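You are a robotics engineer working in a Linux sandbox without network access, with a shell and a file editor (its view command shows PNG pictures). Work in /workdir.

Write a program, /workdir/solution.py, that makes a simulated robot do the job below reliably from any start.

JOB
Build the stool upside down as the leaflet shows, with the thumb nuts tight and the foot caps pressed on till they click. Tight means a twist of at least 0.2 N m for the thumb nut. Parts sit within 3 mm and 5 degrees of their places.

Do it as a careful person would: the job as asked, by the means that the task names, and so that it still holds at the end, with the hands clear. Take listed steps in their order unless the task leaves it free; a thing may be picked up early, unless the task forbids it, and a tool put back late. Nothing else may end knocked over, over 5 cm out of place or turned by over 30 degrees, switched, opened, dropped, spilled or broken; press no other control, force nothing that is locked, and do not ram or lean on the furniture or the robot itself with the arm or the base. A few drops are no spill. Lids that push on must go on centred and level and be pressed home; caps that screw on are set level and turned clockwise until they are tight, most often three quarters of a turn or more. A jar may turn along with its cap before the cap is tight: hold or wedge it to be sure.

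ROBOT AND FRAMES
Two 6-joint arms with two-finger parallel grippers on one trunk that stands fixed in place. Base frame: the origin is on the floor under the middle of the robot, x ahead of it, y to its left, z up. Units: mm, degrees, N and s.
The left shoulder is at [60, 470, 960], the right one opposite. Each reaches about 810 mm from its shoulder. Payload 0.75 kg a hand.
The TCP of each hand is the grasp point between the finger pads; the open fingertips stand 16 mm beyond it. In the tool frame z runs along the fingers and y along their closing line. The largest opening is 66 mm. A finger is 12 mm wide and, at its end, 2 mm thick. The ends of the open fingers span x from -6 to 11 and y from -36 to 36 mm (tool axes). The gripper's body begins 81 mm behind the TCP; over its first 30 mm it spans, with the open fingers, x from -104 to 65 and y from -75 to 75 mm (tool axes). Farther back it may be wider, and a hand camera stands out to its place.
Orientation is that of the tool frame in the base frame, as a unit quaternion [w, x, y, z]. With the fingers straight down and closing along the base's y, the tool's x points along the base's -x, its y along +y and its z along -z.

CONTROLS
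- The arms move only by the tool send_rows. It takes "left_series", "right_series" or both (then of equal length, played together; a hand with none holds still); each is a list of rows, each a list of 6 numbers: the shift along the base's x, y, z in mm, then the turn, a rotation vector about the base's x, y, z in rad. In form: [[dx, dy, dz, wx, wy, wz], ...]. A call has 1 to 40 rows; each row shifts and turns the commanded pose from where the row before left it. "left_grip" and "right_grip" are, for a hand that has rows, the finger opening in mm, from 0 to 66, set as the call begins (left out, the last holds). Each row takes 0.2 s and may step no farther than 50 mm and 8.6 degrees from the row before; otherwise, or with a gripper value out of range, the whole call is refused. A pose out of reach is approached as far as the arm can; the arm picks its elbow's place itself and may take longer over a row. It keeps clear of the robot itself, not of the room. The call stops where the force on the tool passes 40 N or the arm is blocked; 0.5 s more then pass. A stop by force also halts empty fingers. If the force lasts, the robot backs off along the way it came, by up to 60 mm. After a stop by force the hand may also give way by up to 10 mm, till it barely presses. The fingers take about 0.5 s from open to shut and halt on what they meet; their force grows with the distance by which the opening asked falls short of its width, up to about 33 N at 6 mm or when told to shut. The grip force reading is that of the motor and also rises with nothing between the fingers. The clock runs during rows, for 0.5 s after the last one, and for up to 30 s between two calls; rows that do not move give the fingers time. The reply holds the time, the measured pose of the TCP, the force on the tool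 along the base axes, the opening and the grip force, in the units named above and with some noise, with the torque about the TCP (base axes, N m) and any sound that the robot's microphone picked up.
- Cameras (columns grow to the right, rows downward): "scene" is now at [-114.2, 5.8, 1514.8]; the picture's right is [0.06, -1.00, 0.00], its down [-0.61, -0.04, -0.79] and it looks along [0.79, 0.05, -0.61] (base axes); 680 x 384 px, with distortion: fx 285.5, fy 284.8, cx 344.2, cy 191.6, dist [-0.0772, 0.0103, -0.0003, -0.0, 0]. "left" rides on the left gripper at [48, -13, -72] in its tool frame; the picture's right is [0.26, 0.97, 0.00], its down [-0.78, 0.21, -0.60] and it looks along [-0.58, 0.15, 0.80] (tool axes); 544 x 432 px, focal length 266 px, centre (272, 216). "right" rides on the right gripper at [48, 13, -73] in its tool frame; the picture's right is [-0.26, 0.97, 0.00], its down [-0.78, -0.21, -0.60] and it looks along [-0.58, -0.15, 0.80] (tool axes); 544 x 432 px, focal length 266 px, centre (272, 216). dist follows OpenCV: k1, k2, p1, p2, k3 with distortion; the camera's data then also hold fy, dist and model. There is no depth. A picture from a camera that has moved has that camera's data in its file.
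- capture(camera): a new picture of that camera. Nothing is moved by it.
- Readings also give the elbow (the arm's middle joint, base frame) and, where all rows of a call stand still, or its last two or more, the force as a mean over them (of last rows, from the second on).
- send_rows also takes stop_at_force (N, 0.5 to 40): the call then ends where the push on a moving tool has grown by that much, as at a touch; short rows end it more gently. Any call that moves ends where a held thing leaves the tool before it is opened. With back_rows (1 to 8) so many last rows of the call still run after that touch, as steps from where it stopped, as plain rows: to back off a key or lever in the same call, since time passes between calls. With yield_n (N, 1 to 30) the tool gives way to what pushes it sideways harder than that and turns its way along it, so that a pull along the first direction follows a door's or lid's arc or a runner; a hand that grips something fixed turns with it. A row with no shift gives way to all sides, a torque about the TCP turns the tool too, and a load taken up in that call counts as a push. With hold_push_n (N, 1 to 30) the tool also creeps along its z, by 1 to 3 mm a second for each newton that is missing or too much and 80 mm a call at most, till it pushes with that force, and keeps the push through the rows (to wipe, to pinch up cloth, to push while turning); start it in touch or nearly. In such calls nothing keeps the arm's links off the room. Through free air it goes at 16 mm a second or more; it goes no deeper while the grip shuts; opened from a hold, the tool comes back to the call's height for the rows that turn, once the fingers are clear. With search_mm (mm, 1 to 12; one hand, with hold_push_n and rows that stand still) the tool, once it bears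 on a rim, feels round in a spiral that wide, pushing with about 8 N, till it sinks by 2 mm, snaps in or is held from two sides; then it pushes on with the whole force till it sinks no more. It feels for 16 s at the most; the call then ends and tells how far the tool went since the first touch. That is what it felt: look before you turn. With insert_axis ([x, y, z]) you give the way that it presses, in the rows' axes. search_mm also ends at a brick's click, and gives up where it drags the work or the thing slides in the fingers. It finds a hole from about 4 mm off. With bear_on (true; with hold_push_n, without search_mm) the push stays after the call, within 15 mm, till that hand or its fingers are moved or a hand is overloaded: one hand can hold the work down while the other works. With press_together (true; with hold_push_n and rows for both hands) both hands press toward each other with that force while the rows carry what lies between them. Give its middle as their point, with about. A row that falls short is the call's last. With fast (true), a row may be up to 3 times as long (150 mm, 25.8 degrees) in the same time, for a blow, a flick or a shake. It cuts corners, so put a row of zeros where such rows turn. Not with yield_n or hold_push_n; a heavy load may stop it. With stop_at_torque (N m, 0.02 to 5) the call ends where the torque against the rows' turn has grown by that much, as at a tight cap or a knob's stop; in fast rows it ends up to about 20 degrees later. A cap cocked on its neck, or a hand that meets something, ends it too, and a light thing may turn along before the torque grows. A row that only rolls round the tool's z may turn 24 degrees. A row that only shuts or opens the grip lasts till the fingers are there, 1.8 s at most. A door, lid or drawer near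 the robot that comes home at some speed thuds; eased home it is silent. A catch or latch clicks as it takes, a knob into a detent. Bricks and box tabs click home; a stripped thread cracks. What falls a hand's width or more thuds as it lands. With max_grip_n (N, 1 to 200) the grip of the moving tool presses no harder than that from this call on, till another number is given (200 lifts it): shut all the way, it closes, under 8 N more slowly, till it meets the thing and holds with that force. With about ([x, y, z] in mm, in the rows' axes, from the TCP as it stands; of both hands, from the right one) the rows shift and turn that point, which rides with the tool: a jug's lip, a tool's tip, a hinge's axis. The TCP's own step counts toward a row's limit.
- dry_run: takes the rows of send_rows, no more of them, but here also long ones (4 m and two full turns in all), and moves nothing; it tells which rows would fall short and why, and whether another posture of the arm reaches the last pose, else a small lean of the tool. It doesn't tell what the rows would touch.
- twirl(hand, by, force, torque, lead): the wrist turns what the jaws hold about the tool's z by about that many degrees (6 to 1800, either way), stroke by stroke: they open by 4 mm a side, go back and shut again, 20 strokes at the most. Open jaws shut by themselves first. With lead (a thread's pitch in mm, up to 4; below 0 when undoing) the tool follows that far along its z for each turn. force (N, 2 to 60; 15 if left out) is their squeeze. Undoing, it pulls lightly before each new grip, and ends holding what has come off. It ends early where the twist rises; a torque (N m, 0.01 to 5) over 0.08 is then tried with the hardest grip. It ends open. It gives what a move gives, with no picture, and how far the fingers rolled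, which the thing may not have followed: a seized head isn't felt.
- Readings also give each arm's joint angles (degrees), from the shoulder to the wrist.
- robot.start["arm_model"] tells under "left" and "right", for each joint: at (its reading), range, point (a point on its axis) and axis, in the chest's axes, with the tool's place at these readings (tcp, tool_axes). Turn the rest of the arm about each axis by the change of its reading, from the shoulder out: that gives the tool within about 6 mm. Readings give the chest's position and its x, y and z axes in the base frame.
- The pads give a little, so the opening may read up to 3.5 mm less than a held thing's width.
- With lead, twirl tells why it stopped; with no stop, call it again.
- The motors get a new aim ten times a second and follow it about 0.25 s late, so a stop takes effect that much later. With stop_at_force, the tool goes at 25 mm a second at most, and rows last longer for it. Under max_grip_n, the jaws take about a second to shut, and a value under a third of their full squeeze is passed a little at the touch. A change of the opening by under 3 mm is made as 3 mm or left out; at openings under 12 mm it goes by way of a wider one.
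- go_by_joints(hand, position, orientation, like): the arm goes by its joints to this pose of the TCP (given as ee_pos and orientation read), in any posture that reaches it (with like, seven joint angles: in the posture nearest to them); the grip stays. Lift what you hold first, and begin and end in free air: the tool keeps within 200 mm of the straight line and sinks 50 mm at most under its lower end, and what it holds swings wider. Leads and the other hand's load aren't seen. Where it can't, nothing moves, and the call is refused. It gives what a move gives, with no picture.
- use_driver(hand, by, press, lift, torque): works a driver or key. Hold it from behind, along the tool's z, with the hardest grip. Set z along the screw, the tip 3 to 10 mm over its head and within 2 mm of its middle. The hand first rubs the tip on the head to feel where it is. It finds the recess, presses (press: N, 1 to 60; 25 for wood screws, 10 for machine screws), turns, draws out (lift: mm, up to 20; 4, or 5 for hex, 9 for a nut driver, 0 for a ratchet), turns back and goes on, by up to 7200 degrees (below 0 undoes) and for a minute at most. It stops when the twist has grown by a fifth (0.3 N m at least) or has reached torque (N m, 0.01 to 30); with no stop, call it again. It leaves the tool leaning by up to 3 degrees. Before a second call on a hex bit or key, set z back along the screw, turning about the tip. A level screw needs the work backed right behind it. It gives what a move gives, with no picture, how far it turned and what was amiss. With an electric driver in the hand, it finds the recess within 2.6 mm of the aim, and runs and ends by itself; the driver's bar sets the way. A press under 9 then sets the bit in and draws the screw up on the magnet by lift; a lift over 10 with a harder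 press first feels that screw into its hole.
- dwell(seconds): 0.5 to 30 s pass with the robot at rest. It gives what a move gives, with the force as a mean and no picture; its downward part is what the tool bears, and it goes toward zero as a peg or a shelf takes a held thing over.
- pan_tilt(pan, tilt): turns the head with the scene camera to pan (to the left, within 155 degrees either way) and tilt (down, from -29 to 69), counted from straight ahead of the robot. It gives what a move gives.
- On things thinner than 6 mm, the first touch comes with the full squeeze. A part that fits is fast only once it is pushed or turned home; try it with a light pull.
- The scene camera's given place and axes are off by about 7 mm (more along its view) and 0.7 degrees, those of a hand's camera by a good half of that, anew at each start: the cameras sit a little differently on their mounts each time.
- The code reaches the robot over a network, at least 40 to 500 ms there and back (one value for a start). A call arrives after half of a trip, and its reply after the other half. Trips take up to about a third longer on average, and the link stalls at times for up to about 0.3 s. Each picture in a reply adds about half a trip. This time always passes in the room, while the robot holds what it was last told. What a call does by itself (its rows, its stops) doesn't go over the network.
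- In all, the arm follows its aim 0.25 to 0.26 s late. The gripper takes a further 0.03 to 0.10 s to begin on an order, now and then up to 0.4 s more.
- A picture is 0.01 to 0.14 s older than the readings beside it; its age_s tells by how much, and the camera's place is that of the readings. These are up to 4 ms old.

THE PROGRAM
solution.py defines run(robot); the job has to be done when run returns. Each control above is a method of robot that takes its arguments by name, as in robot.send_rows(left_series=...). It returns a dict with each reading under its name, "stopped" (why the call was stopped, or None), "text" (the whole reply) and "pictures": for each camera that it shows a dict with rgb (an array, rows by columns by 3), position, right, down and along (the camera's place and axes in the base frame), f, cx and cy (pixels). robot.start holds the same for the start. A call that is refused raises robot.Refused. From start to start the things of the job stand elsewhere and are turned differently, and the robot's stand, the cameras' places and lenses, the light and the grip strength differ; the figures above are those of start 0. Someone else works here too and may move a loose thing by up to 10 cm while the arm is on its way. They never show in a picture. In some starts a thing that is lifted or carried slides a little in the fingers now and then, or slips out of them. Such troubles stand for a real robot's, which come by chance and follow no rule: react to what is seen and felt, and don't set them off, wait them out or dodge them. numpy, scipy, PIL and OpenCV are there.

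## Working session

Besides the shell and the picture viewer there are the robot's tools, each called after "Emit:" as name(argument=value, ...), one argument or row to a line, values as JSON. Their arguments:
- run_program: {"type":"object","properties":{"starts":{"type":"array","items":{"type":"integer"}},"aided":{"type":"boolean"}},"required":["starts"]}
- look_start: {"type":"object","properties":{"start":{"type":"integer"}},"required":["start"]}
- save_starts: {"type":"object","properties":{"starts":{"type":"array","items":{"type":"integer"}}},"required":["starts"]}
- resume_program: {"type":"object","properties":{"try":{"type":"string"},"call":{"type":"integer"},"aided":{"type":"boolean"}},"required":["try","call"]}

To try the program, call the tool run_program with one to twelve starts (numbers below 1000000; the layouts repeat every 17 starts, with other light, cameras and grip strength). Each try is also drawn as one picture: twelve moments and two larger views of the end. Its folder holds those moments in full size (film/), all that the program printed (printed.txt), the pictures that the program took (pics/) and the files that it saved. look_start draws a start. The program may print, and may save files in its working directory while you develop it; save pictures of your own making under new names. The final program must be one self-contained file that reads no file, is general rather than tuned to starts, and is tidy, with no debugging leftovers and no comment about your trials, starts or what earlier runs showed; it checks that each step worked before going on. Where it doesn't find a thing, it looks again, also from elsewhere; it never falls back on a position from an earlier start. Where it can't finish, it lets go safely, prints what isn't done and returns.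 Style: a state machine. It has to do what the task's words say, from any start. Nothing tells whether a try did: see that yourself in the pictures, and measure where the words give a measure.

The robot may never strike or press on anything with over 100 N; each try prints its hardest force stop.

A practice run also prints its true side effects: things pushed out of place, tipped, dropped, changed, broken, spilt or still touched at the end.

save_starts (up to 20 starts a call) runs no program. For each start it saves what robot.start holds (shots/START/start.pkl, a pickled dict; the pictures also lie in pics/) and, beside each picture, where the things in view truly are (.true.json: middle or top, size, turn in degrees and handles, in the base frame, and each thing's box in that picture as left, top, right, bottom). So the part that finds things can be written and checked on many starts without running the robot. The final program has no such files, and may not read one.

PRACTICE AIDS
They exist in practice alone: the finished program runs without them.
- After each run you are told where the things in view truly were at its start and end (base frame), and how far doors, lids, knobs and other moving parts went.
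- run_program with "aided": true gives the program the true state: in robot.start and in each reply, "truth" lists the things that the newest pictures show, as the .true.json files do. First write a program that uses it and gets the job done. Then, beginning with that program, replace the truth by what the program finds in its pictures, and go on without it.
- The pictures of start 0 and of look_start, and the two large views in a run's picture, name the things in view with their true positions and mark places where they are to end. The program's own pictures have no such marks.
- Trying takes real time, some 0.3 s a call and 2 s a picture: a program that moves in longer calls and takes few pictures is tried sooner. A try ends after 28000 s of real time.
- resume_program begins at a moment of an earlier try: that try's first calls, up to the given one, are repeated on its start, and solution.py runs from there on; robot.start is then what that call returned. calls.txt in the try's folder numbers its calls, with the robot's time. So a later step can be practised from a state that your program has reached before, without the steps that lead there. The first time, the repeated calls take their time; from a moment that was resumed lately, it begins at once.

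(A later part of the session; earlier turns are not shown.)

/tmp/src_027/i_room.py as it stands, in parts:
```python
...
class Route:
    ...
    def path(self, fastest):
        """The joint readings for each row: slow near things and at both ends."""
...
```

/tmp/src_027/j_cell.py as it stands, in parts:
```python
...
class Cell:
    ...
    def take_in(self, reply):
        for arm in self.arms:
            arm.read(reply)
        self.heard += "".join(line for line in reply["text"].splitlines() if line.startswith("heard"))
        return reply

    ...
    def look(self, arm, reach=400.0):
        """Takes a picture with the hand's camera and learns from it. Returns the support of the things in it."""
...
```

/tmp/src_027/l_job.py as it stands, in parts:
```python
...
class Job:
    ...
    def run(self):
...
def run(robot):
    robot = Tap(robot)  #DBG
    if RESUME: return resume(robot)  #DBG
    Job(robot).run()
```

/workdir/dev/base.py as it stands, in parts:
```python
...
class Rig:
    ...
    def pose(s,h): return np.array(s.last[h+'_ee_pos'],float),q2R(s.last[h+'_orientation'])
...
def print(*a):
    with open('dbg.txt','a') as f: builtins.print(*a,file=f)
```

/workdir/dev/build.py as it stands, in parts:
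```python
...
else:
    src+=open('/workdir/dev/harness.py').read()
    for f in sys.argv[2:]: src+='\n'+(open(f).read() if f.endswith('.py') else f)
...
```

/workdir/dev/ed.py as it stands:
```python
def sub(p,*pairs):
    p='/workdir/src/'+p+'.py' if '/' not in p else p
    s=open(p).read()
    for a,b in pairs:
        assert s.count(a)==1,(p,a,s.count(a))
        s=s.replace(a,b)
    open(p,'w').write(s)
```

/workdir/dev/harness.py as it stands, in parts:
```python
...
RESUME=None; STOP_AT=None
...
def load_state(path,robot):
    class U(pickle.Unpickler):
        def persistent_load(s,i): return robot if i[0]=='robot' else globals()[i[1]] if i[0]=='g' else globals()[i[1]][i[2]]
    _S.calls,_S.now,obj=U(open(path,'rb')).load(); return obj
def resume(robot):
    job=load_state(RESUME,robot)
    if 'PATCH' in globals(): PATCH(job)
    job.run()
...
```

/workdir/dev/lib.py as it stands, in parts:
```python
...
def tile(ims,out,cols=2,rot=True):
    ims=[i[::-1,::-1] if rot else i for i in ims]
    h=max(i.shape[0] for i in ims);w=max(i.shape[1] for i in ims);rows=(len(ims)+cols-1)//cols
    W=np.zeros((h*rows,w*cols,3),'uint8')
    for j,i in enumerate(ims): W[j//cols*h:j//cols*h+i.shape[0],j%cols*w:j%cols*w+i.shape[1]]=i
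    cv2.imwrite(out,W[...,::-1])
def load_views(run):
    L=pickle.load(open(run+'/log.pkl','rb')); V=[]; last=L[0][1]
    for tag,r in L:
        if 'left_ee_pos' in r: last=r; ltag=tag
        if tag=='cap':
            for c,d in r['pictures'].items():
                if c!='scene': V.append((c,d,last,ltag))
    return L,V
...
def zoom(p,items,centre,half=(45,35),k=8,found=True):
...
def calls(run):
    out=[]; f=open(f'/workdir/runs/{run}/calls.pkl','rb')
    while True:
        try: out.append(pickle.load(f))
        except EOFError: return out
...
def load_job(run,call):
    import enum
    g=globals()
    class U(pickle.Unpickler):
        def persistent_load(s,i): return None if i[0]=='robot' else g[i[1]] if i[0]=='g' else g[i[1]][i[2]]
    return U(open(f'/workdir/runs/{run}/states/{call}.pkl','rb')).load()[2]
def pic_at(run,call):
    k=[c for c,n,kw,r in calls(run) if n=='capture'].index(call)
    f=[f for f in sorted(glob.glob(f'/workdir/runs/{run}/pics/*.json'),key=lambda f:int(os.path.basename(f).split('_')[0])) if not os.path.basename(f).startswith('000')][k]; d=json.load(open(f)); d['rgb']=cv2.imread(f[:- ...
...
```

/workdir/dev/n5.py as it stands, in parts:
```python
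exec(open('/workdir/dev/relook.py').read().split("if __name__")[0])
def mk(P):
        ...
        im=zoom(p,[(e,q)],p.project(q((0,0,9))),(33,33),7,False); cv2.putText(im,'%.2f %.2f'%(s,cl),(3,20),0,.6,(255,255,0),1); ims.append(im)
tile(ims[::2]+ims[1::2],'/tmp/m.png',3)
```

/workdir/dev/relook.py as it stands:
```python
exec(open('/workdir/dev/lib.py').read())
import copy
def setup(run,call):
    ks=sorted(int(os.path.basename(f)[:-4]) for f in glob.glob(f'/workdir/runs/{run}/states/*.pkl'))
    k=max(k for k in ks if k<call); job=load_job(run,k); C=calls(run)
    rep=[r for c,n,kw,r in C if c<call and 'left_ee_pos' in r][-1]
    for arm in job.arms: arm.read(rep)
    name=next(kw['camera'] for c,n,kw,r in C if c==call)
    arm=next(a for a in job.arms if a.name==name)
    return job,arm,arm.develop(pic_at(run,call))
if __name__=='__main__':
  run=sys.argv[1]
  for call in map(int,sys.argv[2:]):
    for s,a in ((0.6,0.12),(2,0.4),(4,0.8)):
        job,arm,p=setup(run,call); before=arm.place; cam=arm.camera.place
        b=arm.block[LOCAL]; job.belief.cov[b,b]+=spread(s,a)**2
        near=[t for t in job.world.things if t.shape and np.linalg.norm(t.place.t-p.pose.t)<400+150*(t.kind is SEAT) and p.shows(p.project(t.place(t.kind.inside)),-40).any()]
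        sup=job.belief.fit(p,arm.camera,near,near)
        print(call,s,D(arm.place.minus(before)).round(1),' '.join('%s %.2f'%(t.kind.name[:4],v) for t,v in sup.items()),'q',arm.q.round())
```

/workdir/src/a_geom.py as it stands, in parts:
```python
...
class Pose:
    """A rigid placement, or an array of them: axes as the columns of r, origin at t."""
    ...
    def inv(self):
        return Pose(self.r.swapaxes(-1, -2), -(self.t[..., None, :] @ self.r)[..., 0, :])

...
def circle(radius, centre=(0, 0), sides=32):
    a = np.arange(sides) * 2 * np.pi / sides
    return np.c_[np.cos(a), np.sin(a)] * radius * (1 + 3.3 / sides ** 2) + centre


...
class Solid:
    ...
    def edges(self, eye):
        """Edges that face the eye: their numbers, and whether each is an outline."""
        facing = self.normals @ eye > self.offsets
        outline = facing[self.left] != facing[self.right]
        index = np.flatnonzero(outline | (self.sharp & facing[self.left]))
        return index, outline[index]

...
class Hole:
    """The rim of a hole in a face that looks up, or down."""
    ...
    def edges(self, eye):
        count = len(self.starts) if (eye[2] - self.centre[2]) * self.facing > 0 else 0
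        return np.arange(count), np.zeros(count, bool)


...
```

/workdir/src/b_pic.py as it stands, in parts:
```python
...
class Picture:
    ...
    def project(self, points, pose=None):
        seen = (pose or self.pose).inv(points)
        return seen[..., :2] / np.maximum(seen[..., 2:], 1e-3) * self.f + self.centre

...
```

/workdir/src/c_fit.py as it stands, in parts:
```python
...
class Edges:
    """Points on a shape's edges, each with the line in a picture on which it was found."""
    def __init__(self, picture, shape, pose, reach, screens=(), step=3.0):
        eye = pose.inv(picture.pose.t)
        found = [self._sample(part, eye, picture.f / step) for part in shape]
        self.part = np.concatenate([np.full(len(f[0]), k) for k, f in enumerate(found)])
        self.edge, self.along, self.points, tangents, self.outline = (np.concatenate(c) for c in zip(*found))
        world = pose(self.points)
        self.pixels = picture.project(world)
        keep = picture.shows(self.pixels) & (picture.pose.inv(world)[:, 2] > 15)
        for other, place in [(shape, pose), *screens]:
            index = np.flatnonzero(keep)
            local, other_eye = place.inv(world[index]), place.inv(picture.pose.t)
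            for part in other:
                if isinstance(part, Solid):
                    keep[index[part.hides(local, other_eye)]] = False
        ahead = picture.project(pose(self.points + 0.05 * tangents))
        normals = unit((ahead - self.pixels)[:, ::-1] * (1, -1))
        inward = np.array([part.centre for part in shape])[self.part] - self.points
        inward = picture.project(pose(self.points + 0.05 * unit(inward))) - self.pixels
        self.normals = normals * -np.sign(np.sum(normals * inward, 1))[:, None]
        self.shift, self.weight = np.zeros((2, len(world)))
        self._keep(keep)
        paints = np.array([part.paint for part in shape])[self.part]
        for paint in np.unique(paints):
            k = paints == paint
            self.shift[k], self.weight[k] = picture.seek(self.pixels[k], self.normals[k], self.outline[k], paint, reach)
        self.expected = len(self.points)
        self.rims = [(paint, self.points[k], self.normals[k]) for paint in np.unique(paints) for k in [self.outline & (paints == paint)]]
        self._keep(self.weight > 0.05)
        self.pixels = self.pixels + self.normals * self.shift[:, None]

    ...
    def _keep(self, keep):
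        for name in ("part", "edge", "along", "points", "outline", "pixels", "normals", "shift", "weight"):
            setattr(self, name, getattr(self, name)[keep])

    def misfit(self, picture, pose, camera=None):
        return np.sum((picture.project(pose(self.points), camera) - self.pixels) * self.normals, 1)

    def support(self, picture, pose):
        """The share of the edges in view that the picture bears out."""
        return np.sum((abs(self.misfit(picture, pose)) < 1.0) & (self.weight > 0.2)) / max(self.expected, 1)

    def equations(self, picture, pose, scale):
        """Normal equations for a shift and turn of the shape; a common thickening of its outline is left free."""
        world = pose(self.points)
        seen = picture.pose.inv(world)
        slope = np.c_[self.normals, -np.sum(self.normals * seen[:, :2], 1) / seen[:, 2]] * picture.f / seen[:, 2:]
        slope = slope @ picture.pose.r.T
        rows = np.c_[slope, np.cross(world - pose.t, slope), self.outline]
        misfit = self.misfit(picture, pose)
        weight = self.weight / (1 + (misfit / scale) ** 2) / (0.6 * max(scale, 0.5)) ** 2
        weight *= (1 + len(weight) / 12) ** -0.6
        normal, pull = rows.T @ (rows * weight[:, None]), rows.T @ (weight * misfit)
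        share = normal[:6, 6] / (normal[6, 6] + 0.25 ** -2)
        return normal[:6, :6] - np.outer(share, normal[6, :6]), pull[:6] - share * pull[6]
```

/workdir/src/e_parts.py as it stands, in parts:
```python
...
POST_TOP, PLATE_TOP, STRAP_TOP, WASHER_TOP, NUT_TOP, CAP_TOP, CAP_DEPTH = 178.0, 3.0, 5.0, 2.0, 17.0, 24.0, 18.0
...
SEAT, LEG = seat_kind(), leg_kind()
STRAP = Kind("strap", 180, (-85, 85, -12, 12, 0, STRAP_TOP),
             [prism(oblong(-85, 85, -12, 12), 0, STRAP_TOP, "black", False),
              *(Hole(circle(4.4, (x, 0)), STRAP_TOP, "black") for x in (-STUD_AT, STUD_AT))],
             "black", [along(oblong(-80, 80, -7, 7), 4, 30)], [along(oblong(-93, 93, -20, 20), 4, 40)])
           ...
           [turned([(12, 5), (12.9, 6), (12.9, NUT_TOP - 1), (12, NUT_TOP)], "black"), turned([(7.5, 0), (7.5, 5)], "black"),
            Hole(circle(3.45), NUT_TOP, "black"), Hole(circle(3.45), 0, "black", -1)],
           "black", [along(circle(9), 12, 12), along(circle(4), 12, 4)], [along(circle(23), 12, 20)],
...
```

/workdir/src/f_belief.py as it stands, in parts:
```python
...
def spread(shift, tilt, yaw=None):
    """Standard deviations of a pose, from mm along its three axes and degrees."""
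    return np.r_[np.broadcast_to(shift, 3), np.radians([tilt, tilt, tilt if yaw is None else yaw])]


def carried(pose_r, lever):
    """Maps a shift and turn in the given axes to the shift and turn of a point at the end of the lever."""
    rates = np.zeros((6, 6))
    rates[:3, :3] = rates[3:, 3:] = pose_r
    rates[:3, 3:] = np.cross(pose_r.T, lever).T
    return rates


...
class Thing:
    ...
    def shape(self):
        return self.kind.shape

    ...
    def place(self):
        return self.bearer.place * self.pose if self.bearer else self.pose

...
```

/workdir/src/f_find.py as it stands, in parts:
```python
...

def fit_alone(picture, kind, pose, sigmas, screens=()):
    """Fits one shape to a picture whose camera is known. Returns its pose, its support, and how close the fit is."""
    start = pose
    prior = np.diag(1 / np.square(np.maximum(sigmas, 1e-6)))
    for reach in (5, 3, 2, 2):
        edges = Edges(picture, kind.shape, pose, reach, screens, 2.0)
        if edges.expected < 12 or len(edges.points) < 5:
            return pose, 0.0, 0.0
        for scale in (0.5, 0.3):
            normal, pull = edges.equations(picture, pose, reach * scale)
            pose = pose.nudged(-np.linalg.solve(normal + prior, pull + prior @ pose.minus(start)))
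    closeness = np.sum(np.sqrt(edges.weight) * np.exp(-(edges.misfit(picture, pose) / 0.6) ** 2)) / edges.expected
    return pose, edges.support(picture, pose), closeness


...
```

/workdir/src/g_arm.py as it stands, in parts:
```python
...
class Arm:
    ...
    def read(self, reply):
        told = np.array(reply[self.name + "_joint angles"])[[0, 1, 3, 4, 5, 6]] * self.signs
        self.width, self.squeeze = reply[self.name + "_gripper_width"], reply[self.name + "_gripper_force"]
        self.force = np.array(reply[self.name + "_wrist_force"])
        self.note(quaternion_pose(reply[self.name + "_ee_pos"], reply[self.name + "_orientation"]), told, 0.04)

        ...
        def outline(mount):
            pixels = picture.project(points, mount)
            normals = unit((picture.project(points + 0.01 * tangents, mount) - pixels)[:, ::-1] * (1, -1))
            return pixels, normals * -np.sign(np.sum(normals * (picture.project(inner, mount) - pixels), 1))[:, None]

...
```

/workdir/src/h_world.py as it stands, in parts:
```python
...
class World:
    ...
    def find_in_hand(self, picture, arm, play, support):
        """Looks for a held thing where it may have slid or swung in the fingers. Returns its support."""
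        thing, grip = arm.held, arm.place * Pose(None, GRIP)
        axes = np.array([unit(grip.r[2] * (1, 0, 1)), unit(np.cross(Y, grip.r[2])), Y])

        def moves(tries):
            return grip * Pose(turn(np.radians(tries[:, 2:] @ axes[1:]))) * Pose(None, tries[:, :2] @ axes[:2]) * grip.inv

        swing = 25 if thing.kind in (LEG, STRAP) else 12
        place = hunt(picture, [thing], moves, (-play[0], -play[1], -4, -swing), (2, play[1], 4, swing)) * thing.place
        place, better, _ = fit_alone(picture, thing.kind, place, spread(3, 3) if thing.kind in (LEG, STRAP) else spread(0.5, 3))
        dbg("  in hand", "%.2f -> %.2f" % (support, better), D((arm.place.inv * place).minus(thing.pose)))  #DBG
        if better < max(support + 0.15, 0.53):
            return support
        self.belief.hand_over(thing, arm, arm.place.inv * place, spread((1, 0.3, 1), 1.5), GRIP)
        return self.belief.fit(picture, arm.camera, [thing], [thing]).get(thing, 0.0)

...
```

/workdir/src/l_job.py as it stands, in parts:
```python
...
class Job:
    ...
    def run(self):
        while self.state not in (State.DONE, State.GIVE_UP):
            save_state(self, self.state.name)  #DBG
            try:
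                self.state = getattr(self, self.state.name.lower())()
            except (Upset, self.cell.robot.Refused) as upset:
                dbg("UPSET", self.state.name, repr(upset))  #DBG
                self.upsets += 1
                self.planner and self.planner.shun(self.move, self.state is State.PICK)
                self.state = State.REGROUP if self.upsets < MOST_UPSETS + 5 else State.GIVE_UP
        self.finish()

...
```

```bash
cd /workdir; python3 - <<'EOF'
exec(open('/workdir/dev/ed.py').read())
sub('/workdir/dev/lib.py',("""    return U(open(f'/workdir/runs/{run}/states/{call}.pkl','rb')).load()[2]""","""    return upgrade(U(open(f'/workdir/runs/{run}/states/{call}.pkl','rb')).load()[2])
exec(open('/workdir/dev/upgrade.py').read())"""))
sub('/workdir/dev/harness.py',("""    job=load_state(RESUME,robot)
""","""    exec(open('/workdir/dev/upgrade.py').read(),globals())
    job=upgrade(load_state(RESUME,robot))
"""))
open('/workdir/dev/upgrade.py','w').write('''def upgrade(job):
    w=job.world
    if w.outline is not None and w.outline.shape[1]==2: w.outline=spatial.ConvexHull(w.outline).equations
    for t in w.things: t.__dict__.setdefault('doubtful',False)
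    for s in job.slots: s.__dict__.setdefault('turned',0.0)
    return job
''')
EOF
cat > /tmp/t1.py <<'EOF'
exec(open('/workdir/dev/relook.py').read().split("if __name__")[0])
import time
def dbg(*a): print('      ',*a)
def replay(run,a,b,show=()):
    """replay the looks from the state before call a to b"""
    ks=sorted(int(os.path.basename(f)[:-4]) for f in glob.glob(f'/workdir/runs/{run}/states/*.pkl'))
    k=max(k for k in ks if k<a); job=load_job(run,k)
    class R:
        def capture(s,camera): return {'pictures':{camera:pic_at(run,c)}}
    job.cell.robot=R()
    for c,n,kw,r in calls(run):
        if c<=k or c>b: continue
        if n!='capture':
            for arm in job.arms: arm.read(r)
        elif kw['camera']!='scene':
            print(c); t=time.time(); job.cell.look(next(x for x in job.arms if x.name==kw['camera']))
    return job
if __name__=='__main__':
    replay(sys.argv[1],int(sys.argv[2]),int(sys.argv[3]))
EOF
cp /tmp/t1.py dev/replay.py; python3 dev/replay.py 027_start2 725 731 | cut -c1-200;  python3 dev/replay.py 027_start1 720 769 | cut -c1-200 | head -50
```

```text
718
         look r [ 0.02  0.58  0.09  0.02 -0.   -0.01] wash 0.00 nut 0.52
720
         nut/cap [ 530.2  -362.49  740.16] clar 2.14 hole 1.15 nut 0.30 0.14 cap 0.27 0.13
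         sighting nut [ 529.98 -363.8   740.16] sup 0.30 like 0.94 shine -1.54
         look r [-0.41  0.15  0.09 -0.   -0.01  0.  ] wash 0.00 nut 0.47
722
         nut/cap [ 530.21 -367.48  740.14] clar 2.41 hole 1.02 nut 0.34 0.13 cap 0.15 0.07
         sighting nut [ 529.76 -365.74  740.14] sup 0.34 like 0.83 shine -1.79
         look r [-0.24 -0.25  0.09  0.01 -0.01 -0.01] wash 0.00 nut 0.41
725
         nut/cap [ 527.71 -369.98  740.14] clar 1.87 hole -0.42 nut 0.31 0.15 cap 0.27 0.11
         sighting cap [ 527.35 -369.43  740.14] sup 0.27 like 0.53 shine -2.11
         look r [0. 0. 0. 0. 0. 0.] wash 0.00 nut 0.11
728
         look r [-0.86 -0.77 -0.41  0.25  0.02 -0.04] seat 0.42 leg 0.63 leg 0.63 leg 0.69 stra 0.45 wash 0.12
730
         look r [ 0.1   0.1  -0.03  0.09  0.02 -0.  ] seat 0.51 leg 0.74 leg 0.66 leg 0.83 stra 0.26 wash 0.11
731
         look r [ 0.02 -0.02  0.01  0.02  0.01  0.  ] seat 0.52 leg 0.69 leg 0.67 leg 0.76 stra 0.27 wash 0.13
709
         nut/cap [ 275.84 -406.6   738.64] clar 1.74 hole 1.61 nut 0.64 0.35 cap 0.26 0.09
         look r [ 0.92 -0.03  0.06  0.01 -0.06 -0.02] nut 0.62
711
         nut/cap [ 275.9  -406.55  738.66] clar 2.11 hole 1.60 nut 0.61 0.27 cap 0.28 0.11
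         look r [-0.58 -0.18 -0.1  -0.01  0.02 -0.  ] nut 0.64
713
         nut/cap [ 275.88 -406.46  738.67] clar 2.43 hole 1.45 nut 0.62 0.30 cap 0.25 0.10
         look r [ 0.31 -0.22 -0.07  0.01 -0.01  0.  ] nut 0.65
720
         nut/cap [ 267.5  -403.96  738.64] clar 1.87 hole 0.46 nut 0.15 0.07 cap 0.13 0.06
         sighting nut [ 269.02 -404.65  738.64] sup 0.15 like 0.68 shine -1.35
         look r [0. 0. 0. 0. 0. 0.] nut 0.06
723
         look r [ 0.14 -0.04 -0.19  0.09  0.07  0.05] seat 0.73 leg 0.66 leg 0.69 leg 0.71 stra 0.48 wash 0.11
725
         look r [0.28 0.13 0.31 0.04 0.   0.02] seat 0.67 leg 0.72 leg 0.65 leg 0.53 stra 0.31 wash 0.05
727
         look r [ 0.11  0.12  0.04  0.04 -0.02 -0.04] seat 0.73 leg 0.71 leg 0.69 leg 0.59 stra 0.33 wash 0.11
728
         look r [-0.03 -0.05 -0.02 -0.01  0.01 -0.  ] seat 0.75 leg 0.72 leg 0.69 leg 0.52 stra 0.28 wash 0.16
731
         look r [ 0.04 -0.   -0.21 -0.15 -0.09  0.07] seat 1.00 leg 0.47 leg 0.79 stra 0.62 nut 0.42 wash 0.67 stra 0.54
739
         look r [ 0.04 -0.11 -0.14 -0.01 -0.01  0.01] seat 0.65 wash 0.29 leg 0.45 leg 0.80 stra 0.44 nut 0.45 nut 0.35 wash 0.71 stra 0.59
743
         look l [ 0.05 -0.6  -0.18  0.07 -0.03  0.07] seat 0.69 wash 0.53 leg 0.74 leg 0.87 stra 0.00 nut 0.64 wash 0.08 stra 0.60
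745
         look l [-0.08  0.09  0.19  0.02  0.01 -0.  ] seat 0.66 leg 0.67 leg 0.91 stra 0.00 nut 0.59 wash 0.00 stra 0.60
747
         look l [ 0.11  0.   -0.22  0.    0.04  0.02] seat 0.70 leg 0.77 leg 0.83 stra 0.00 nut 0.48 wash 0.00 stra 0.62
751
         look l [-0.05 -0.1   0.13 -0.01 -0.05  0.04] seat 1.00 wash 0.61 leg 0.68 leg 0.88 stra 0.00 nut 0.63 wash 0.00 stra 0.73
753
         look l [-0.49  0.18 -0.1  -0.04 -0.05  0.14] seat 0.59 leg 0.76 leg 0.80 leg 0.63 stra 0.29 wash 0.66 wash 0.04 wash 0.38 stra 0.85
755
         look l [ 0.1  -0.26  0.19 -0.04 -0.02 -0.03] seat 0.63 leg 0.76 leg 0.75 leg 0.62 stra 0.21 wash 0.53 wash 0.04 wash 0.53 stra 0.67
756
         look l [-0.01  0.05 -0.   -0.   -0.   -0.  ] seat 0.63 leg 0.76 leg 0.91 leg 0.62 stra 0.22 wash 0.53 wash 0.05 wash 0.43 stra 0.65
760
         look l [-0.1   0.21  0.03 -0.01  0.   -0.  ] seat 0.53 leg 0.73 leg 0.75 leg 0.68 stra 0.19 wash 0.48 wash 0.03 stra 0.75
763
         look l [-0.06 -0.02 -0.38 -0.01  0.02  0.05] seat 0.59 leg 0.77 leg 0.76 leg 0.62 stra 0.24 wash 0.56 wash 0.12 wash 0.52 stra 0.57
765
         look l [-0.35  0.08 -0.01 -0.03  0.03  0.04] seat 0.58 leg 0.66 leg 0.79 leg 0.69 stra 0.33 wash 0.62 wash 0.07 wash 0.48 stra 0.62
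766
         look l [ 0.02  0.01  0.01 -0.    0.    0.01] seat 0.61 leg 0.67 leg 0.80 leg 0.69 stra 0.31 wash 0.56 wash 0.09 wash 0.48 stra 0.64
769
         look l [-0.04  0.01 -0.09  0.03 -0.02 -0.02] seat 0.58 leg 0.75 leg 0.72 leg 0.69 stra 0.31 wash 0.56 wash 0.07 wash 0.57 stra 0.67
```

```bash
cd /workdir; cat > dev/replay.py <<'EOF'
exec(open('/workdir/dev/relook.py').read().split("if __name__")[0])
import time
def dbg(*a): print('      ',*a)
class Done(Exception): pass
def replay(run,a,b):
    """runs the state machine on the recorded replies from the state before call a to b"""
    ks=sorted(int(os.path.basename(f)[:-4]) for f in glob.glob(f'/workdir/runs/{run}/states/*.pkl'))
    k=max(k for k in ks if k<a); job=load_job(run,k); C=[c for c in calls(run) if k<c[0]<=b]
    class R:
        Refused=KeyError
        def __getattr__(s,name):
            def f(**kw):
                if name=='capture':
                    while C and C[0][1]!='capture': job.cell.take_in(C.pop(0)[3])
                    if not C: raise Done
                    c=C.pop(0); print(c[0]); return {'pictures':{kw['camera']:pic_at(run,c[0])}}
                if not C: raise Done
                if C[0][1]!='capture': s.last=C.pop(0)[3]
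                return s.last
            return f
    job.cell.robot=R(); job.cell.robot.last=[r for c,n,kw,r in calls(run) if c<=k and n!='capture'][-1]
    def follow(arm,path,grip=None,free=True):
        while C and C[0][1]!='capture' and arm.name+'_series' in C[0][2] and not (len(C[0][2][arm.name+'_series'])==3 and C[0][2].get(arm.name+'_grip')==0): job.cell.take_in(C.pop(0)[3])
    job.cell.follow=follow; job.cell.travel=lambda arm,*a:follow(arm,0)
    globals()['save_state']=lambda j,t:print('==',t)
    try: job.run()
    except Done: pass
    return job
if __name__=='__main__':
    replay(sys.argv[1],int(sys.argv[2]),int(sys.argv[3]))
EOF
python3 dev/replay.py 027_start2 725 731 | grep -v "nut/cap\|joints\|nudge"| cut -c1-200;  python3 dev/replay.py 027_start1 720 728 | grep -v "nut/cap\|joints\|nudge"| cut -c1-200 | head -50;  python3 dev/replay.py 027_start1 751 769 | grep -v "nut/cap\|joints\|nudge"| cut -c1-200 | head -50
```

```text
== PICK
       PICK nut [ 530.18 -364.94  740.11] right cost 3.3 tilt 20 to [527.71 -44.59 772.13] slot
718
         look r [ 0.01  0.09  0.11  0.01 -0.   -0.  ] wash 0.00 nut 0.54
720
         sighting nut [ 530.13 -364.42  740.17] sup 0.26 like 0.94 shine -1.53
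         look r [-0.21  0.04  0.09 -0.   -0.01 -0.  ] wash 0.00 nut 0.44
722
         sighting nut [ 530.03 -366.11  740.16] sup 0.36 like 0.85 shine -1.79
         look r [-0.13 -0.14  0.17  0.01 -0.01 -0.01] wash 0.00 nut 0.40
         gripped nut 24.8 24.0 [ 0.02 -0.15 -1.02  0.16  0.01  0.27]
725
         in hand 0.42 -> 0.56 [-1.08 -0.67  3.9   0.45  0.28 -0.03]
         look r [0. 0. 0. 0. 0. 0.] wash 0.00 nut 0.42 | held 0.4225352112676056 [-0.45 -0.08  0.12  0.42 -0.93  0.2 ]
== FIT
728
         in hand 0.52 -> 0.51 [-1.66  0.49  0.39 -2.06 -4.67 -0.57]
         look r [-0.34 -0.32 -0.45  0.25  0.03  0.01] seat 0.53 leg 0.63 leg 0.67 leg 0.65 stra 0.53 nut 0.52 | held 0.5211267605633803 [ 0.38 -0.13  0.34  0.52 -0.27  0.13]
730
         look r [ 0.11  0.12 -0.02  0.12  0.02  0.  ] seat 0.65 leg 0.72 leg 0.66 leg 0.85 stra 0.33 nut 0.62 | held 0.6197183098591549 [ 0.14 -0.1   0.05  0.21  0.4   0.04]
731
         look r [ 0.02 -0.02  0.    0.03  0.02  0.  ] seat 0.65 leg 0.70 leg 0.67 leg 0.76 stra 0.30 nut 0.68 | held 0.676056338028169 [ 0.01 -0.05  0.02  0.11 -0.01 -0.02]
         feel [ 1.41 -1.39 10.34 -3.32 -3.12  0.14] pent [-136.61  -60.95  -16.44]
== PICK
       PICK nut [ 276.24 -406.71  738.63] right cost 5.2 tilt 25 to [489.02  18.66 770.77] slot
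709
         look r [ 0.26 -0.02  0.07  0.01 -0.02 -0.01] nut 0.62
711
         look r [-0.57 -0.19 -0.06 -0.    0.01 -0.01] nut 0.58
713
         look r [ 0.25 -0.13 -0.08  0.01 -0.01  0.  ] nut 0.61
         gripped nut 24.8 23.1 [ 0.53  0.19 -0.09 -0.2   0.64  0.03]
720
         in hand 0.28 -> 0.50 [ 0.13 -1.16  2.99  2.11  4.09  1.02]
         look r [0. 0. 0. 0. 0. 0.] nut 0.28 | held 0.28169014084507044 [-0.32 -0.02  0.8  -0.09 -1.1   0.09]
== FIT
723
         in hand 0.46 -> 0.48 [ 0.56  0.37 -0.06 -1.15  1.74 -0.05]
         look r [ 0.04 -0.04 -0.21  0.1   0.08  0.01] seat 0.98 leg 0.65 leg 0.71 leg 0.74 stra 0.59 nut 0.46 | held 0.4647887323943662 [-0.04 -0.09 -0.51  0.38 -0.99  0.21]
725
         in hand 0.49 -> 0.44 [-0.16  0.21  0.93 -1.08  0.82 -0.29]
         look r [ 0.18  0.1   0.32  0.04 -0.    0.  ] seat 1.00 leg 0.73 leg 0.65 leg 0.71 stra 0.40 nut 0.49 | held 0.4857142857142857 [-0.04 -0.04 -0.14  0.2  -0.3   0.19]
727
         in hand 0.51 -> 0.43 [ 0.01  0.44  1.5  -2.13  2.44 -0.56]
         look r [ 0.05  0.09  0.04  0.04 -0.02 -0.03] seat 0.97 leg 0.72 leg 0.69 leg 0.62 stra 0.43 nut 0.51 | held 0.5070422535211268 [ 0.12 -0.06 -0.1   0.07  0.21  0.18]
         feel [-0.22 -2.82 10.46 -9.85  2.27 -0.59] pent [  -1.76 -202.24   92.96]
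         feel [-213.17 -424.85  -41.76   -1.83    1.73   76.25] pent [-0.44 82.93 53.76]
728
         look r [0. 0. 0. 0. 0. 0.] nut 0.56 | held 0.5633802816901409 [-0.17 -0.02 -0.05  0.09 -0.74  0.03]
         entered [-496.93  -69.28   74.92] 42.6
== PICK
       PICK nut [420.44  10.07 760.73] left cost 0.6 tilt 5 to [492.6  158.49 770.71] slot
743
         look l [-0.14 -0.49 -0.2   0.05 -0.02  0.01] seat 0.69 wash 0.63 leg 0.73 leg 0.86 stra 0.00 nut 0.64 stra 0.62 nut 0.68
745
         look l [-0.12  0.08  0.21  0.02  0.   -0.02] seat 0.69 leg 0.67 leg 0.91 stra 0.00 nut 0.60 wash 0.00 stra 0.60 nut 0.61
747
         sighting nut [419.12  12.19 760.57] sup 0.18 like 0.79 shine -0.42
         look l [ 0.08 -0.   -0.23  0.01  0.04  0.01] seat 0.70 leg 0.77 leg 0.83 stra 0.00 nut 0.52 wash 0.00 stra 0.62 nut 0.42
         gripped nut 24.6 23.3 [-0.4   0.39 -0.18  0.23  0.28  1.46]
751
         in hand 0.43 -> 0.64 [-1.75  0.94  0.14 -3.58 -9.35 -1.09]
         look l [-0.08 -0.06  0.11 -0.01 -0.04  0.02] seat 1.00 wash 0.67 leg 0.70 leg 0.88 stra 0.00 nut 0.65 wash 0.00 stra 0.73 nut 0.67 | held 0.6666666666666666 [-1.77  1.41 -0.14 -4.23 -7.73 -0.
== FIT
753
         in hand 0.54 -> 0.50 [-3.86  1.16  5.09 -2.04 -3.4  -0.28]
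         look l [-0.16  0.03 -0.15 -0.05 -0.06  0.02] seat 0.68 leg 0.76 leg 0.80 leg 0.67 stra 0.31 wash 0.69 wash 0.07 wash 0.38 stra 0.78 nut 0.54 | held 0.5362318840579711 [-0.13 -0.03  0.33  0.15
755
         look l [ 0.09 -0.2   0.21 -0.03 -0.02 -0.03] seat 0.82 leg 0.75 leg 0.74 leg 0.64 stra 0.27 wash 0.56 wash 0.00 wash 0.53 stra 0.65 nut 0.57 | held 0.5652173913043478 [-0.12 -0.12  0.23  0.58
756
         look l [-0.01  0.03 -0.    0.   -0.   -0.  ] seat 0.82 leg 0.77 leg 0.90 leg 0.64 stra 0.25 wash 0.56 wash 0.00 wash 0.43 stra 0.65 nut 0.57 | held 0.5652173913043478 [-0.2  -0.    0.38  0.11
         feel [-1.42  0.67  5.47  2.68  0.12  0.32] pent [260.71 581.47 346.93]
         feel [1.18 0.41 4.25 2.69 0.37 0.17] pent [241.44 561.88 336.3 ]
         feel [0.33 0.08 3.15 2.57 0.36 0.38] pent [227.15 544.08 324.82]
         feel [-0.27  0.02 -2.51  2.86  0.68  0.29] pent [213.49 524.78 312.58]
         feel [-0.27  0.02 -2.51  2.86  0.68  0.29] pent [199.32 507.19 297.15]
         feel [-0.27  0.02 -2.51  2.86  0.68  0.29] pent [186.05 489.95 281.15]
         feel [-0.27  0.02 -2.51  2.86  0.68  0.29] pent [173.71 473.09 264.66]
         feel [-0.27  0.02 -2.51  2.86  0.68  0.29] pent [162.28 456.61 247.78]
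         feel [-0.27  0.02 -2.51  2.86  0.68  0.29] pent [151.77 440.51 230.6 ]
760
         in hand 0.51 -> 0.49 [-3.79  1.21  4.58 -2.03 -4.62 -0.49]
         look l [-0.05  0.16  0.02 -0.01  0.01 -0.01] seat 0.71 leg 0.73 leg 0.74 leg 0.68 stra 0.21 wash 0.48 stra 0.73 nut 0.51 | held 0.5147058823529411 [-0.21  0.02  0.23  0.06 -0.18  0.05]
763
         in hand 0.46 -> 0.44 [-3.53  1.12  4.19 -2.   -4.28 -0.36]
         look l [-0.03 -0.03 -0.38 -0.01  0.02  0.02] seat 0.72 leg 0.77 leg 0.76 leg 0.66 stra 0.29 wash 0.62 wash 0.13 wash 0.52 stra 0.57 nut 0.46 | held 0.463768115942029 [-0.18  0.01  0.19  0.   
765
         in hand 0.51 -> 0.41 [-1.53  1.25  3.28 -2.97  0.65 -0.92]
         look l [-0.2   0.01 -0.03 -0.03  0.02 -0.01] seat 0.66 leg 0.65 leg 0.79 leg 0.69 stra 0.37 wash 0.62 wash 0.48 stra 0.66 nut 0.51 | held 0.5147058823529411 [ 0.17  0.1  -0.01 -0.19  0.45 -0.
         feel [ 2.34 -0.86 12.22 -1.06 -6.26 -0.67] pent [ 2.93  1.08 -3.92]
         feel [-0.63  0.18 -3.14  2.76  0.72  0.17] pent [-4.78  1.51 -7.17]
766
         stool [-3.07  0.35 -0.   -0.    0.   -0.16] seat 0.66 leg 0.64 leg 0.80 leg 0.68 stra 0.38 wash 0.62 wash 0.48 stra 0.64
         in hand 0.44 -> 0.42 [-1.45  1.47  3.5  -3.64  1.23 -1.12]
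         look l [ 0.05  0.59 -0.62  0.16 -0.35  0.13] seat 0.66 leg 0.64 leg 0.80 leg 0.68 stra 0.38 wash 0.62 wash 0.48 stra 0.64 nut 0.44 | held 0.4411764705882353 [-0.29  0.05  0.2   0.   -0.4  -0.
         entered [ 2.14 -0.75 21.36] 5.9
769
         in hand 0.39 -> 0.25 [-0.93  1.07  4.75 -3.21  6.81 -0.94]
         look l [ 0.35 -0.7   0.35 -0.1   0.01 -0.1 ] seat 0.30 leg 0.09 leg 0.54 leg 0.41 stra 0.02 wash 0.18 wash 0.18 stra 0.10 nut 0.39 | held 0.391304347826087 [-0.03 -0.01 -0.03 -0.06 -0.75  0.0
```

```bash
cd /workdir; cat > /tmp/t2.py <<'EOF'
exec(open('/workdir/dev/replay.py').read().split("if __name__=='__main__':\n    replay")[0])
def dbg(*a): pass
ims=[]
def dbg_look(cell,p,near,support):
    for arm in cell.arms:
        t=arm.held
        if t:
            ims.append(zoom(p,[(Edges(p,t.shape,t.place,3),t.place)],p.project(t.place(t.kind.middle)),(56,56),4))
replay('027_start2',725,730); replay('027_start1',720,725); replay('027_start1',751,755)
tile(ims,'/tmp/m.png',3,False)
EOF
python3 /tmp/t2.py >/dev/null
```

```text
(no output)
```

View /tmp/m.png

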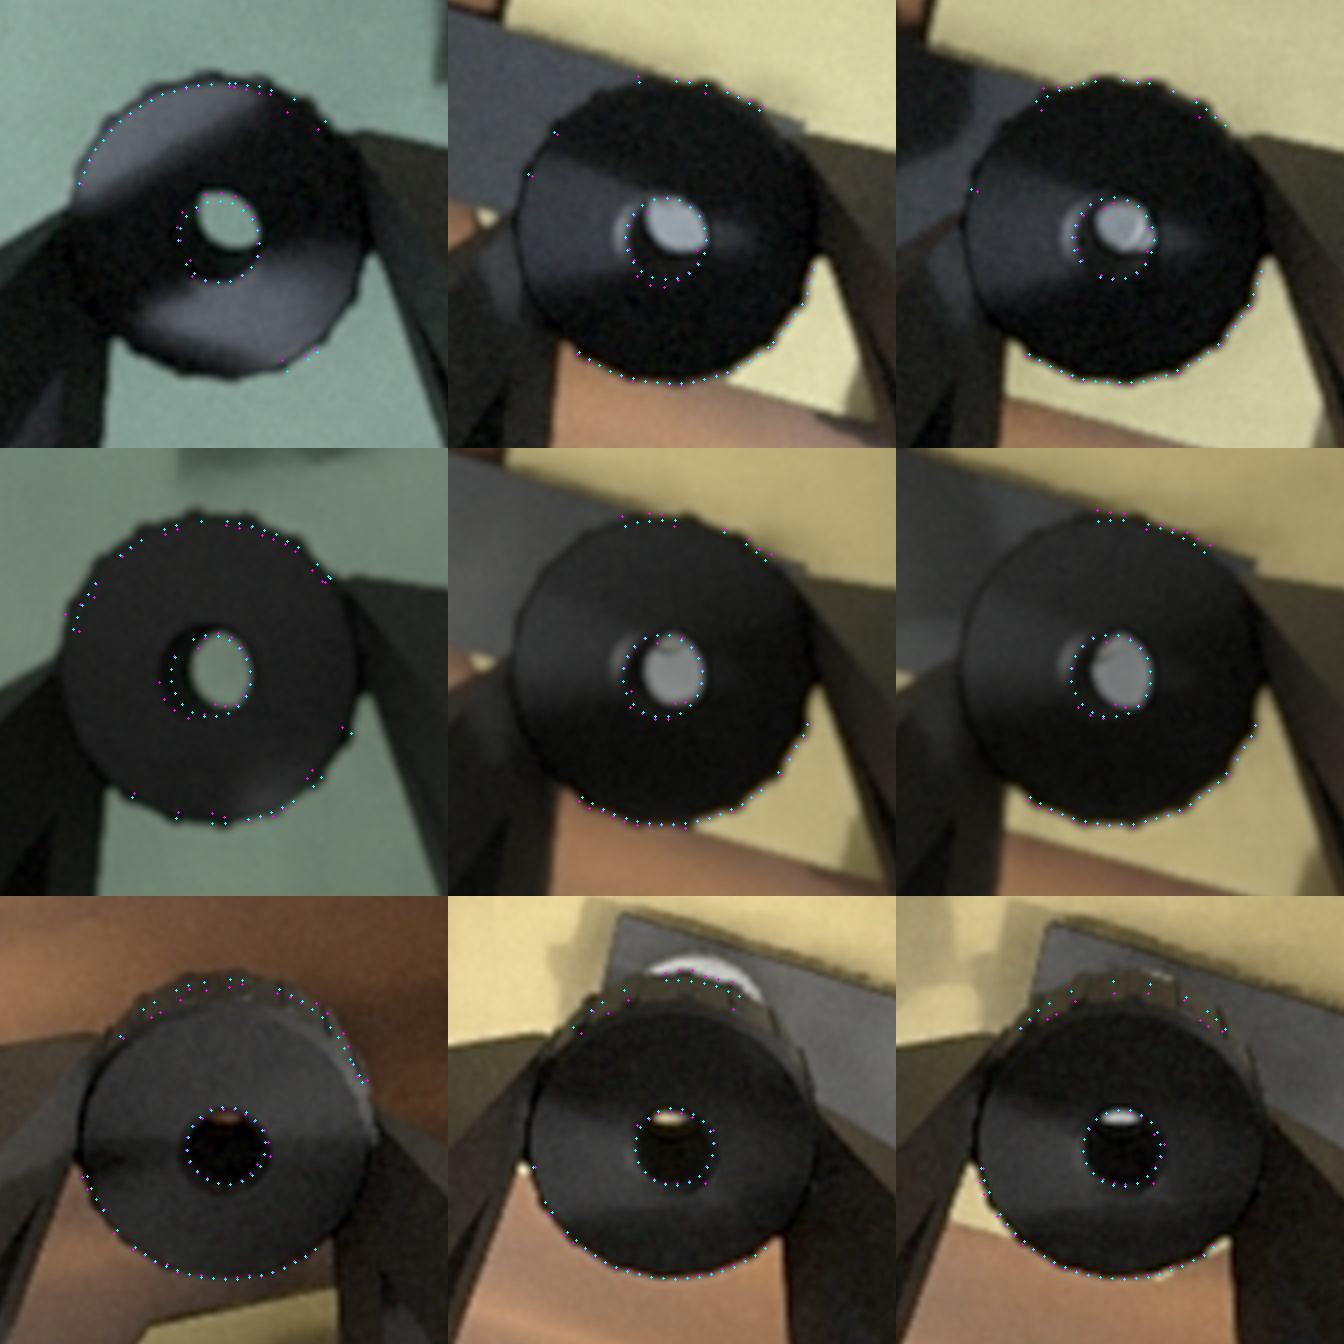

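```bash
cd /workdir; python3 - <<'EOF'
exec(open('/workdir/dev/ed.py').read())
sub('c_fit',('''        self.shift, self.weight = np.zeros((2, len(world)))
''','''        self.shift, self.weight = np.zeros((2, len(world)))
        self.slack = np.maximum(0.55 * picture.f / np.linalg.norm(self.points - eye, axis=1), 1)
'''),
('"normals", "shift", "weight"):','"normals", "shift", "weight", "slack"):'),
('''(abs(self.misfit(picture, pose)) < 1.0)''','''(abs(self.misfit(picture, pose)) < self.slack)'''),
('''        weight = self.weight / (1 + (misfit / scale) ** 2) / (0.6 * max(scale, 0.5)) ** 2
''','''        scale = np.maximum(scale, 0.44 * self.slack)
        weight = self.weight / (1 + (misfit / scale) ** 2) / (0.6 * np.maximum(scale, 0.5)) ** 2
'''))
sub('f_find',('''edges.misfit(picture, pose) / 0.6)''','''edges.misfit(picture, pose) / (0.6 * edges.slack))'''))
sub('e_parts',('Hole(circle(3.45), NUT_TOP, "black"), Hole(circle(3.45), 0, "black", -1)','Hole(circle(3.7), NUT_TOP, "black"), Hole(circle(3.5), 0, "black", -1)'))
EOF
(python3 dev/replay.py 027_start2 725 731;  python3 dev/replay.py 027_start1 720 727;  python3 dev/replay.py 027_start1 751 765) | grep  "held\|in hand"| sed 's/look.*| held/held/' | cut -c1-200 | head -50
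```

```text
         in hand 0.53 -> 0.63 [-1.08 -0.38  2.94 -0.51 -0.18 -0.64]
         held 0.5342465753424658 [-0.8  -0.17  0.47 -0.04 -1.39  0.08]
         held 0.6027397260273972 [ 0.05 -0.07  0.2   0.14 -0.09  0.08]
         held 0.6027397260273972 [ 0.17  0.    0.04 -0.05  0.32 -0.1 ]
         held 0.6388888888888888 [ 0.32  0.03 -0.07 -0.07  1.02 -0.07]
         in hand 0.42 -> 0.51 [ 0.24 -1.33  3.04  2.85  4.47  1.38]
         held 0.4166666666666667 [-0.15 -0.23  0.6  -0.35 -0.63 -0.07]
         in hand 0.50 -> 0.57 [ 0.78  0.24  0.25 -0.35  3.13 -0.22]
         held 0.5 [-0.26  0.05 -0.44  0.09 -0.91  0.07]
         held 0.5555555555555556 [-0.22 -0.02  0.1   0.08 -0.47  0.06]
         in hand 0.53 -> 0.49 [ 0.07  0.55  1.39 -2.2   2.8  -0.47]
         held 0.5277777777777778 [-0.05 -0.    0.04  0.   -0.09 -0.11]
         held 0.6285714285714286 [ 0.08  0.26 -0.66 -0.19 -0.64  0.06]
         in hand 0.51 -> 0.61 [ -5.89   1.2    5.31  -1.86 -11.11  -0.31]
         held 0.5142857142857142 [ 0.23 -0.05 -0.21  0.35 -0.56  0.01]
         held 0.5714285714285714 [ 0.   -0.07 -0.09  0.3  -0.44 -0.04]
         in hand 0.55 -> 0.70 [ -5.97   1.29   5.56  -2.5  -10.7   -0.29]
         held 0.6911764705882353 [ -6.01   1.23   5.51  -2.12 -10.89  -0.29]
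         held 0.6521739130434783 [ 0.12 -0.07 -0.14  0.33  0.27  0.06]
         held 0.5797101449275363 [ 0.06  0.01 -0.08  0.12  0.15  0.07]
         in hand 0.53 -> 0.61 [-0.02 -0.71 -0.74  2.54 -1.5   1.06]
         held 0.5294117647058824 [ 0.17  0.04 -0.16  0.12 -0.    0.  ]
```

```bash
cd /workdir; python3 - <<'EOF'
exec(open('/workdir/dev/ed.py').read())
sub('f_find',('''def fit_alone(picture, kind, pose, sigmas, screens=()):
    """Fits one shape to a picture whose camera is known. Returns its pose, its support, and how close the fit is."""
    start = pose
    prior = np.diag(1 / np.square(np.maximum(sigmas, 1e-6)))
''','''def fit_alone(picture, kind, pose, sigmas, screens=(), pivot=None):
    """Fits one shape, free by so much in the pivot's frame, to a picture whose camera is known.
    Returns its pose, its support, and how close the fit is."""
    start, pivot = pose, pivot or Pose(None, pose.t)
    root = np.linalg.inv(carried(pivot.r, pose.t - pivot.t) * np.maximum(sigmas, 1e-5))
    prior = root.T @ root
'''))
sub('h_world',('''spread(3, 3) if thing.kind in (LEG, STRAP) else spread(0.5, 3))''','''spread((2, 0.12, 2), 3), (), grip)'''))
EOF
(python3 dev/replay.py 027_start2 725 731;  python3 dev/replay.py 027_start1 720 727;  python3 dev/replay.py 027_start1 751 765; echo;  python3 dev/replay.py 027_start1 332 336;  echo; python3 dev/replay.py 027_start1 460 461; echo; for c in 56 212 270 327; do python3 dev/replay.py 027_start2 $c $c; done ) | grep  "held\|in hand\|^$\|PICK "| sed 's/look.*| held/held/' | cut -c1-200 | head -70
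```

```text
       PICK nut [ 530.18 -364.94  740.11] right cost 3.3 tilt 20 to [527.71 -44.59 772.13] slot
         in hand 0.53 -> 0.60 [-0.55  0.12  2.55 -0.92  0.76 -0.84]
         held 0.5342465753424658 [-0.8  -0.17  0.47 -0.04 -1.39  0.08]
         held 0.6027397260273972 [ 0.05 -0.07  0.2   0.14 -0.09  0.08]
         held 0.6027397260273972 [ 0.17  0.    0.04 -0.05  0.32 -0.1 ]
         held 0.6388888888888888 [ 0.32  0.03 -0.07 -0.07  1.02 -0.07]
       PICK nut [ 276.24 -406.71  738.63] right cost 5.2 tilt 25 to [489.02  18.66 770.77] slot
         in hand 0.42 -> 0.52 [-0.08 -0.73  2.6   2.69  3.19 -0.84]
         held 0.4166666666666667 [-0.15 -0.23  0.6  -0.35 -0.63 -0.07]
         in hand 0.50 -> 0.57 [ 0.33 -0.16 -0.02  0.49  1.19  1.03]
         held 0.5 [-0.26  0.05 -0.44  0.09 -0.91  0.07]
         held 0.5555555555555556 [-0.22 -0.02  0.1   0.08 -0.47  0.06]
         in hand 0.53 -> 0.52 [ 0.03  0.36  0.81 -1.42  1.6  -0.47]
         held 0.5277777777777778 [-0.05 -0.    0.04  0.   -0.09 -0.11]
       PICK nut [420.44  10.07 760.73] left cost 0.6 tilt 5 to [492.6  158.49 770.71] slot
         held 0.6285714285714286 [ 0.08  0.26 -0.66 -0.19 -0.64  0.06]
         in hand 0.51 -> 0.61 [ -5.58   1.42   3.94  -4.22 -13.16  -2.02]
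         held 0.5142857142857142 [ 0.23 -0.05 -0.21  0.35 -0.56  0.01]
         held 0.5714285714285714 [ 0.   -0.07 -0.09  0.3  -0.44 -0.04]
         in hand 0.55 -> 0.74 [ -5.71   1.38   4.3   -4.17 -12.57  -1.67]
         held 0.7313432835820896 [ -5.78   1.39   4.35  -3.5  -12.93  -1.61]
         held 0.6764705882352942 [-0.04 -0.06  0.08  0.36 -0.02  0.17]
         held 0.6029411764705882 [-0.04 -0.07  0.03  0.38  0.13  0.18]
       PICK nut [415.48  12.01 760.74] left cost 0.6 tilt 5 to [493.02 158.52 770.73] slot

       PICK strap [387.27 417.04 752.37] left cost 3.0 tilt 10 to [490.47  87.89 763.59] slot
         in hand 0.52 -> 0.81 [ 1.07 -0.11  4.51  0.12  6.07  0.12]
         held 0.7924528301886793 [0.69 0.02 3.61 0.14 6.61 0.1 ]
         held 0.879746835443038 [ 0.07 -0.12 -0.14  0.37  0.17  0.08]
         held 0.8607594936708861 [-0.01 -0.02  0.04  0.18 -0.02 -0.01]

         held 0.8431372549019608 [ 0.12  0.   -0.03 -0.02  0.29  0.08]
         held 0.6666666666666666 [-0.03 -0.01 -0.18 -0.1   1.43  0.1 ]
         held 0.7843137254901961 [ 0.09 -0.04 -0.18 -0.08  0.85  0.08]
         held 0.8235294117647058 [-0.27 -0.03  0.07  0.2   0.71 -0.11]
         held 0.6274509803921569 [-0.07 -0.06  0.24  0.09  0.02  0.  ]
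         held 0.6274509803921569 [-0.06 -0.01  0.22  0.15 -0.33 -0.01]
         held 0.8431372549019608 [-0.13 -0.07  0.08  0.1  -0.05 -0.02]
         held 0.6274509803921569 [-0.06 -0.05  0.16  0.13 -0.31  0.01]
         held 0.6470588235294118 [-0.07 -0.04  0.17  0.16 -0.34  0.01]
         held 0.7142857142857143 [ 0.16  0.04 -0.16  0.21 -1.92 -0.04]

         in hand 0.31 -> 0.35 [ -5.32  -0.54   5.17   2.13 -12.53  -0.98]
         held 0.3142857142857143 [ 0.58  0.01  0.4  -0.44  0.28  0.11]
         in hand 0.29 -> 0.56 [12.46  0.35 -3.43 -0.07  5.18  0.2 ]
         held 0.5573122529644269 [12.27  0.17 -3.37 -0.08  5.24  0.05]
         in hand 0.51 -> 0.61 [ 0.44  0.35  1.13 -0.03 -0.55  0.23]
         held 0.5139442231075697 [-0.04  0.24  0.18 -0.13 -0.01 -0.01]
       PICK leg [ 577.86 -524.1   740.48] right cost 6.7 tilt 25 to [ 580.76 -100.73  762.4 ] slot
         in hand 0.41 -> 0.52 [-15.99   1.76  30.29   0.29  -1.41  -2.2 ]
         held 0.41284403669724773 [ 6.23 -1.14  1.65 -0.12  3.06  1.51]
         in hand 0.13 -> 0.56 [42.14 -1.71 43.64  0.26 25.4   0.77]
         held 0.6890459363957597 [41.99 -1.73 43.51  0.24 25.92  0.8 ]
```

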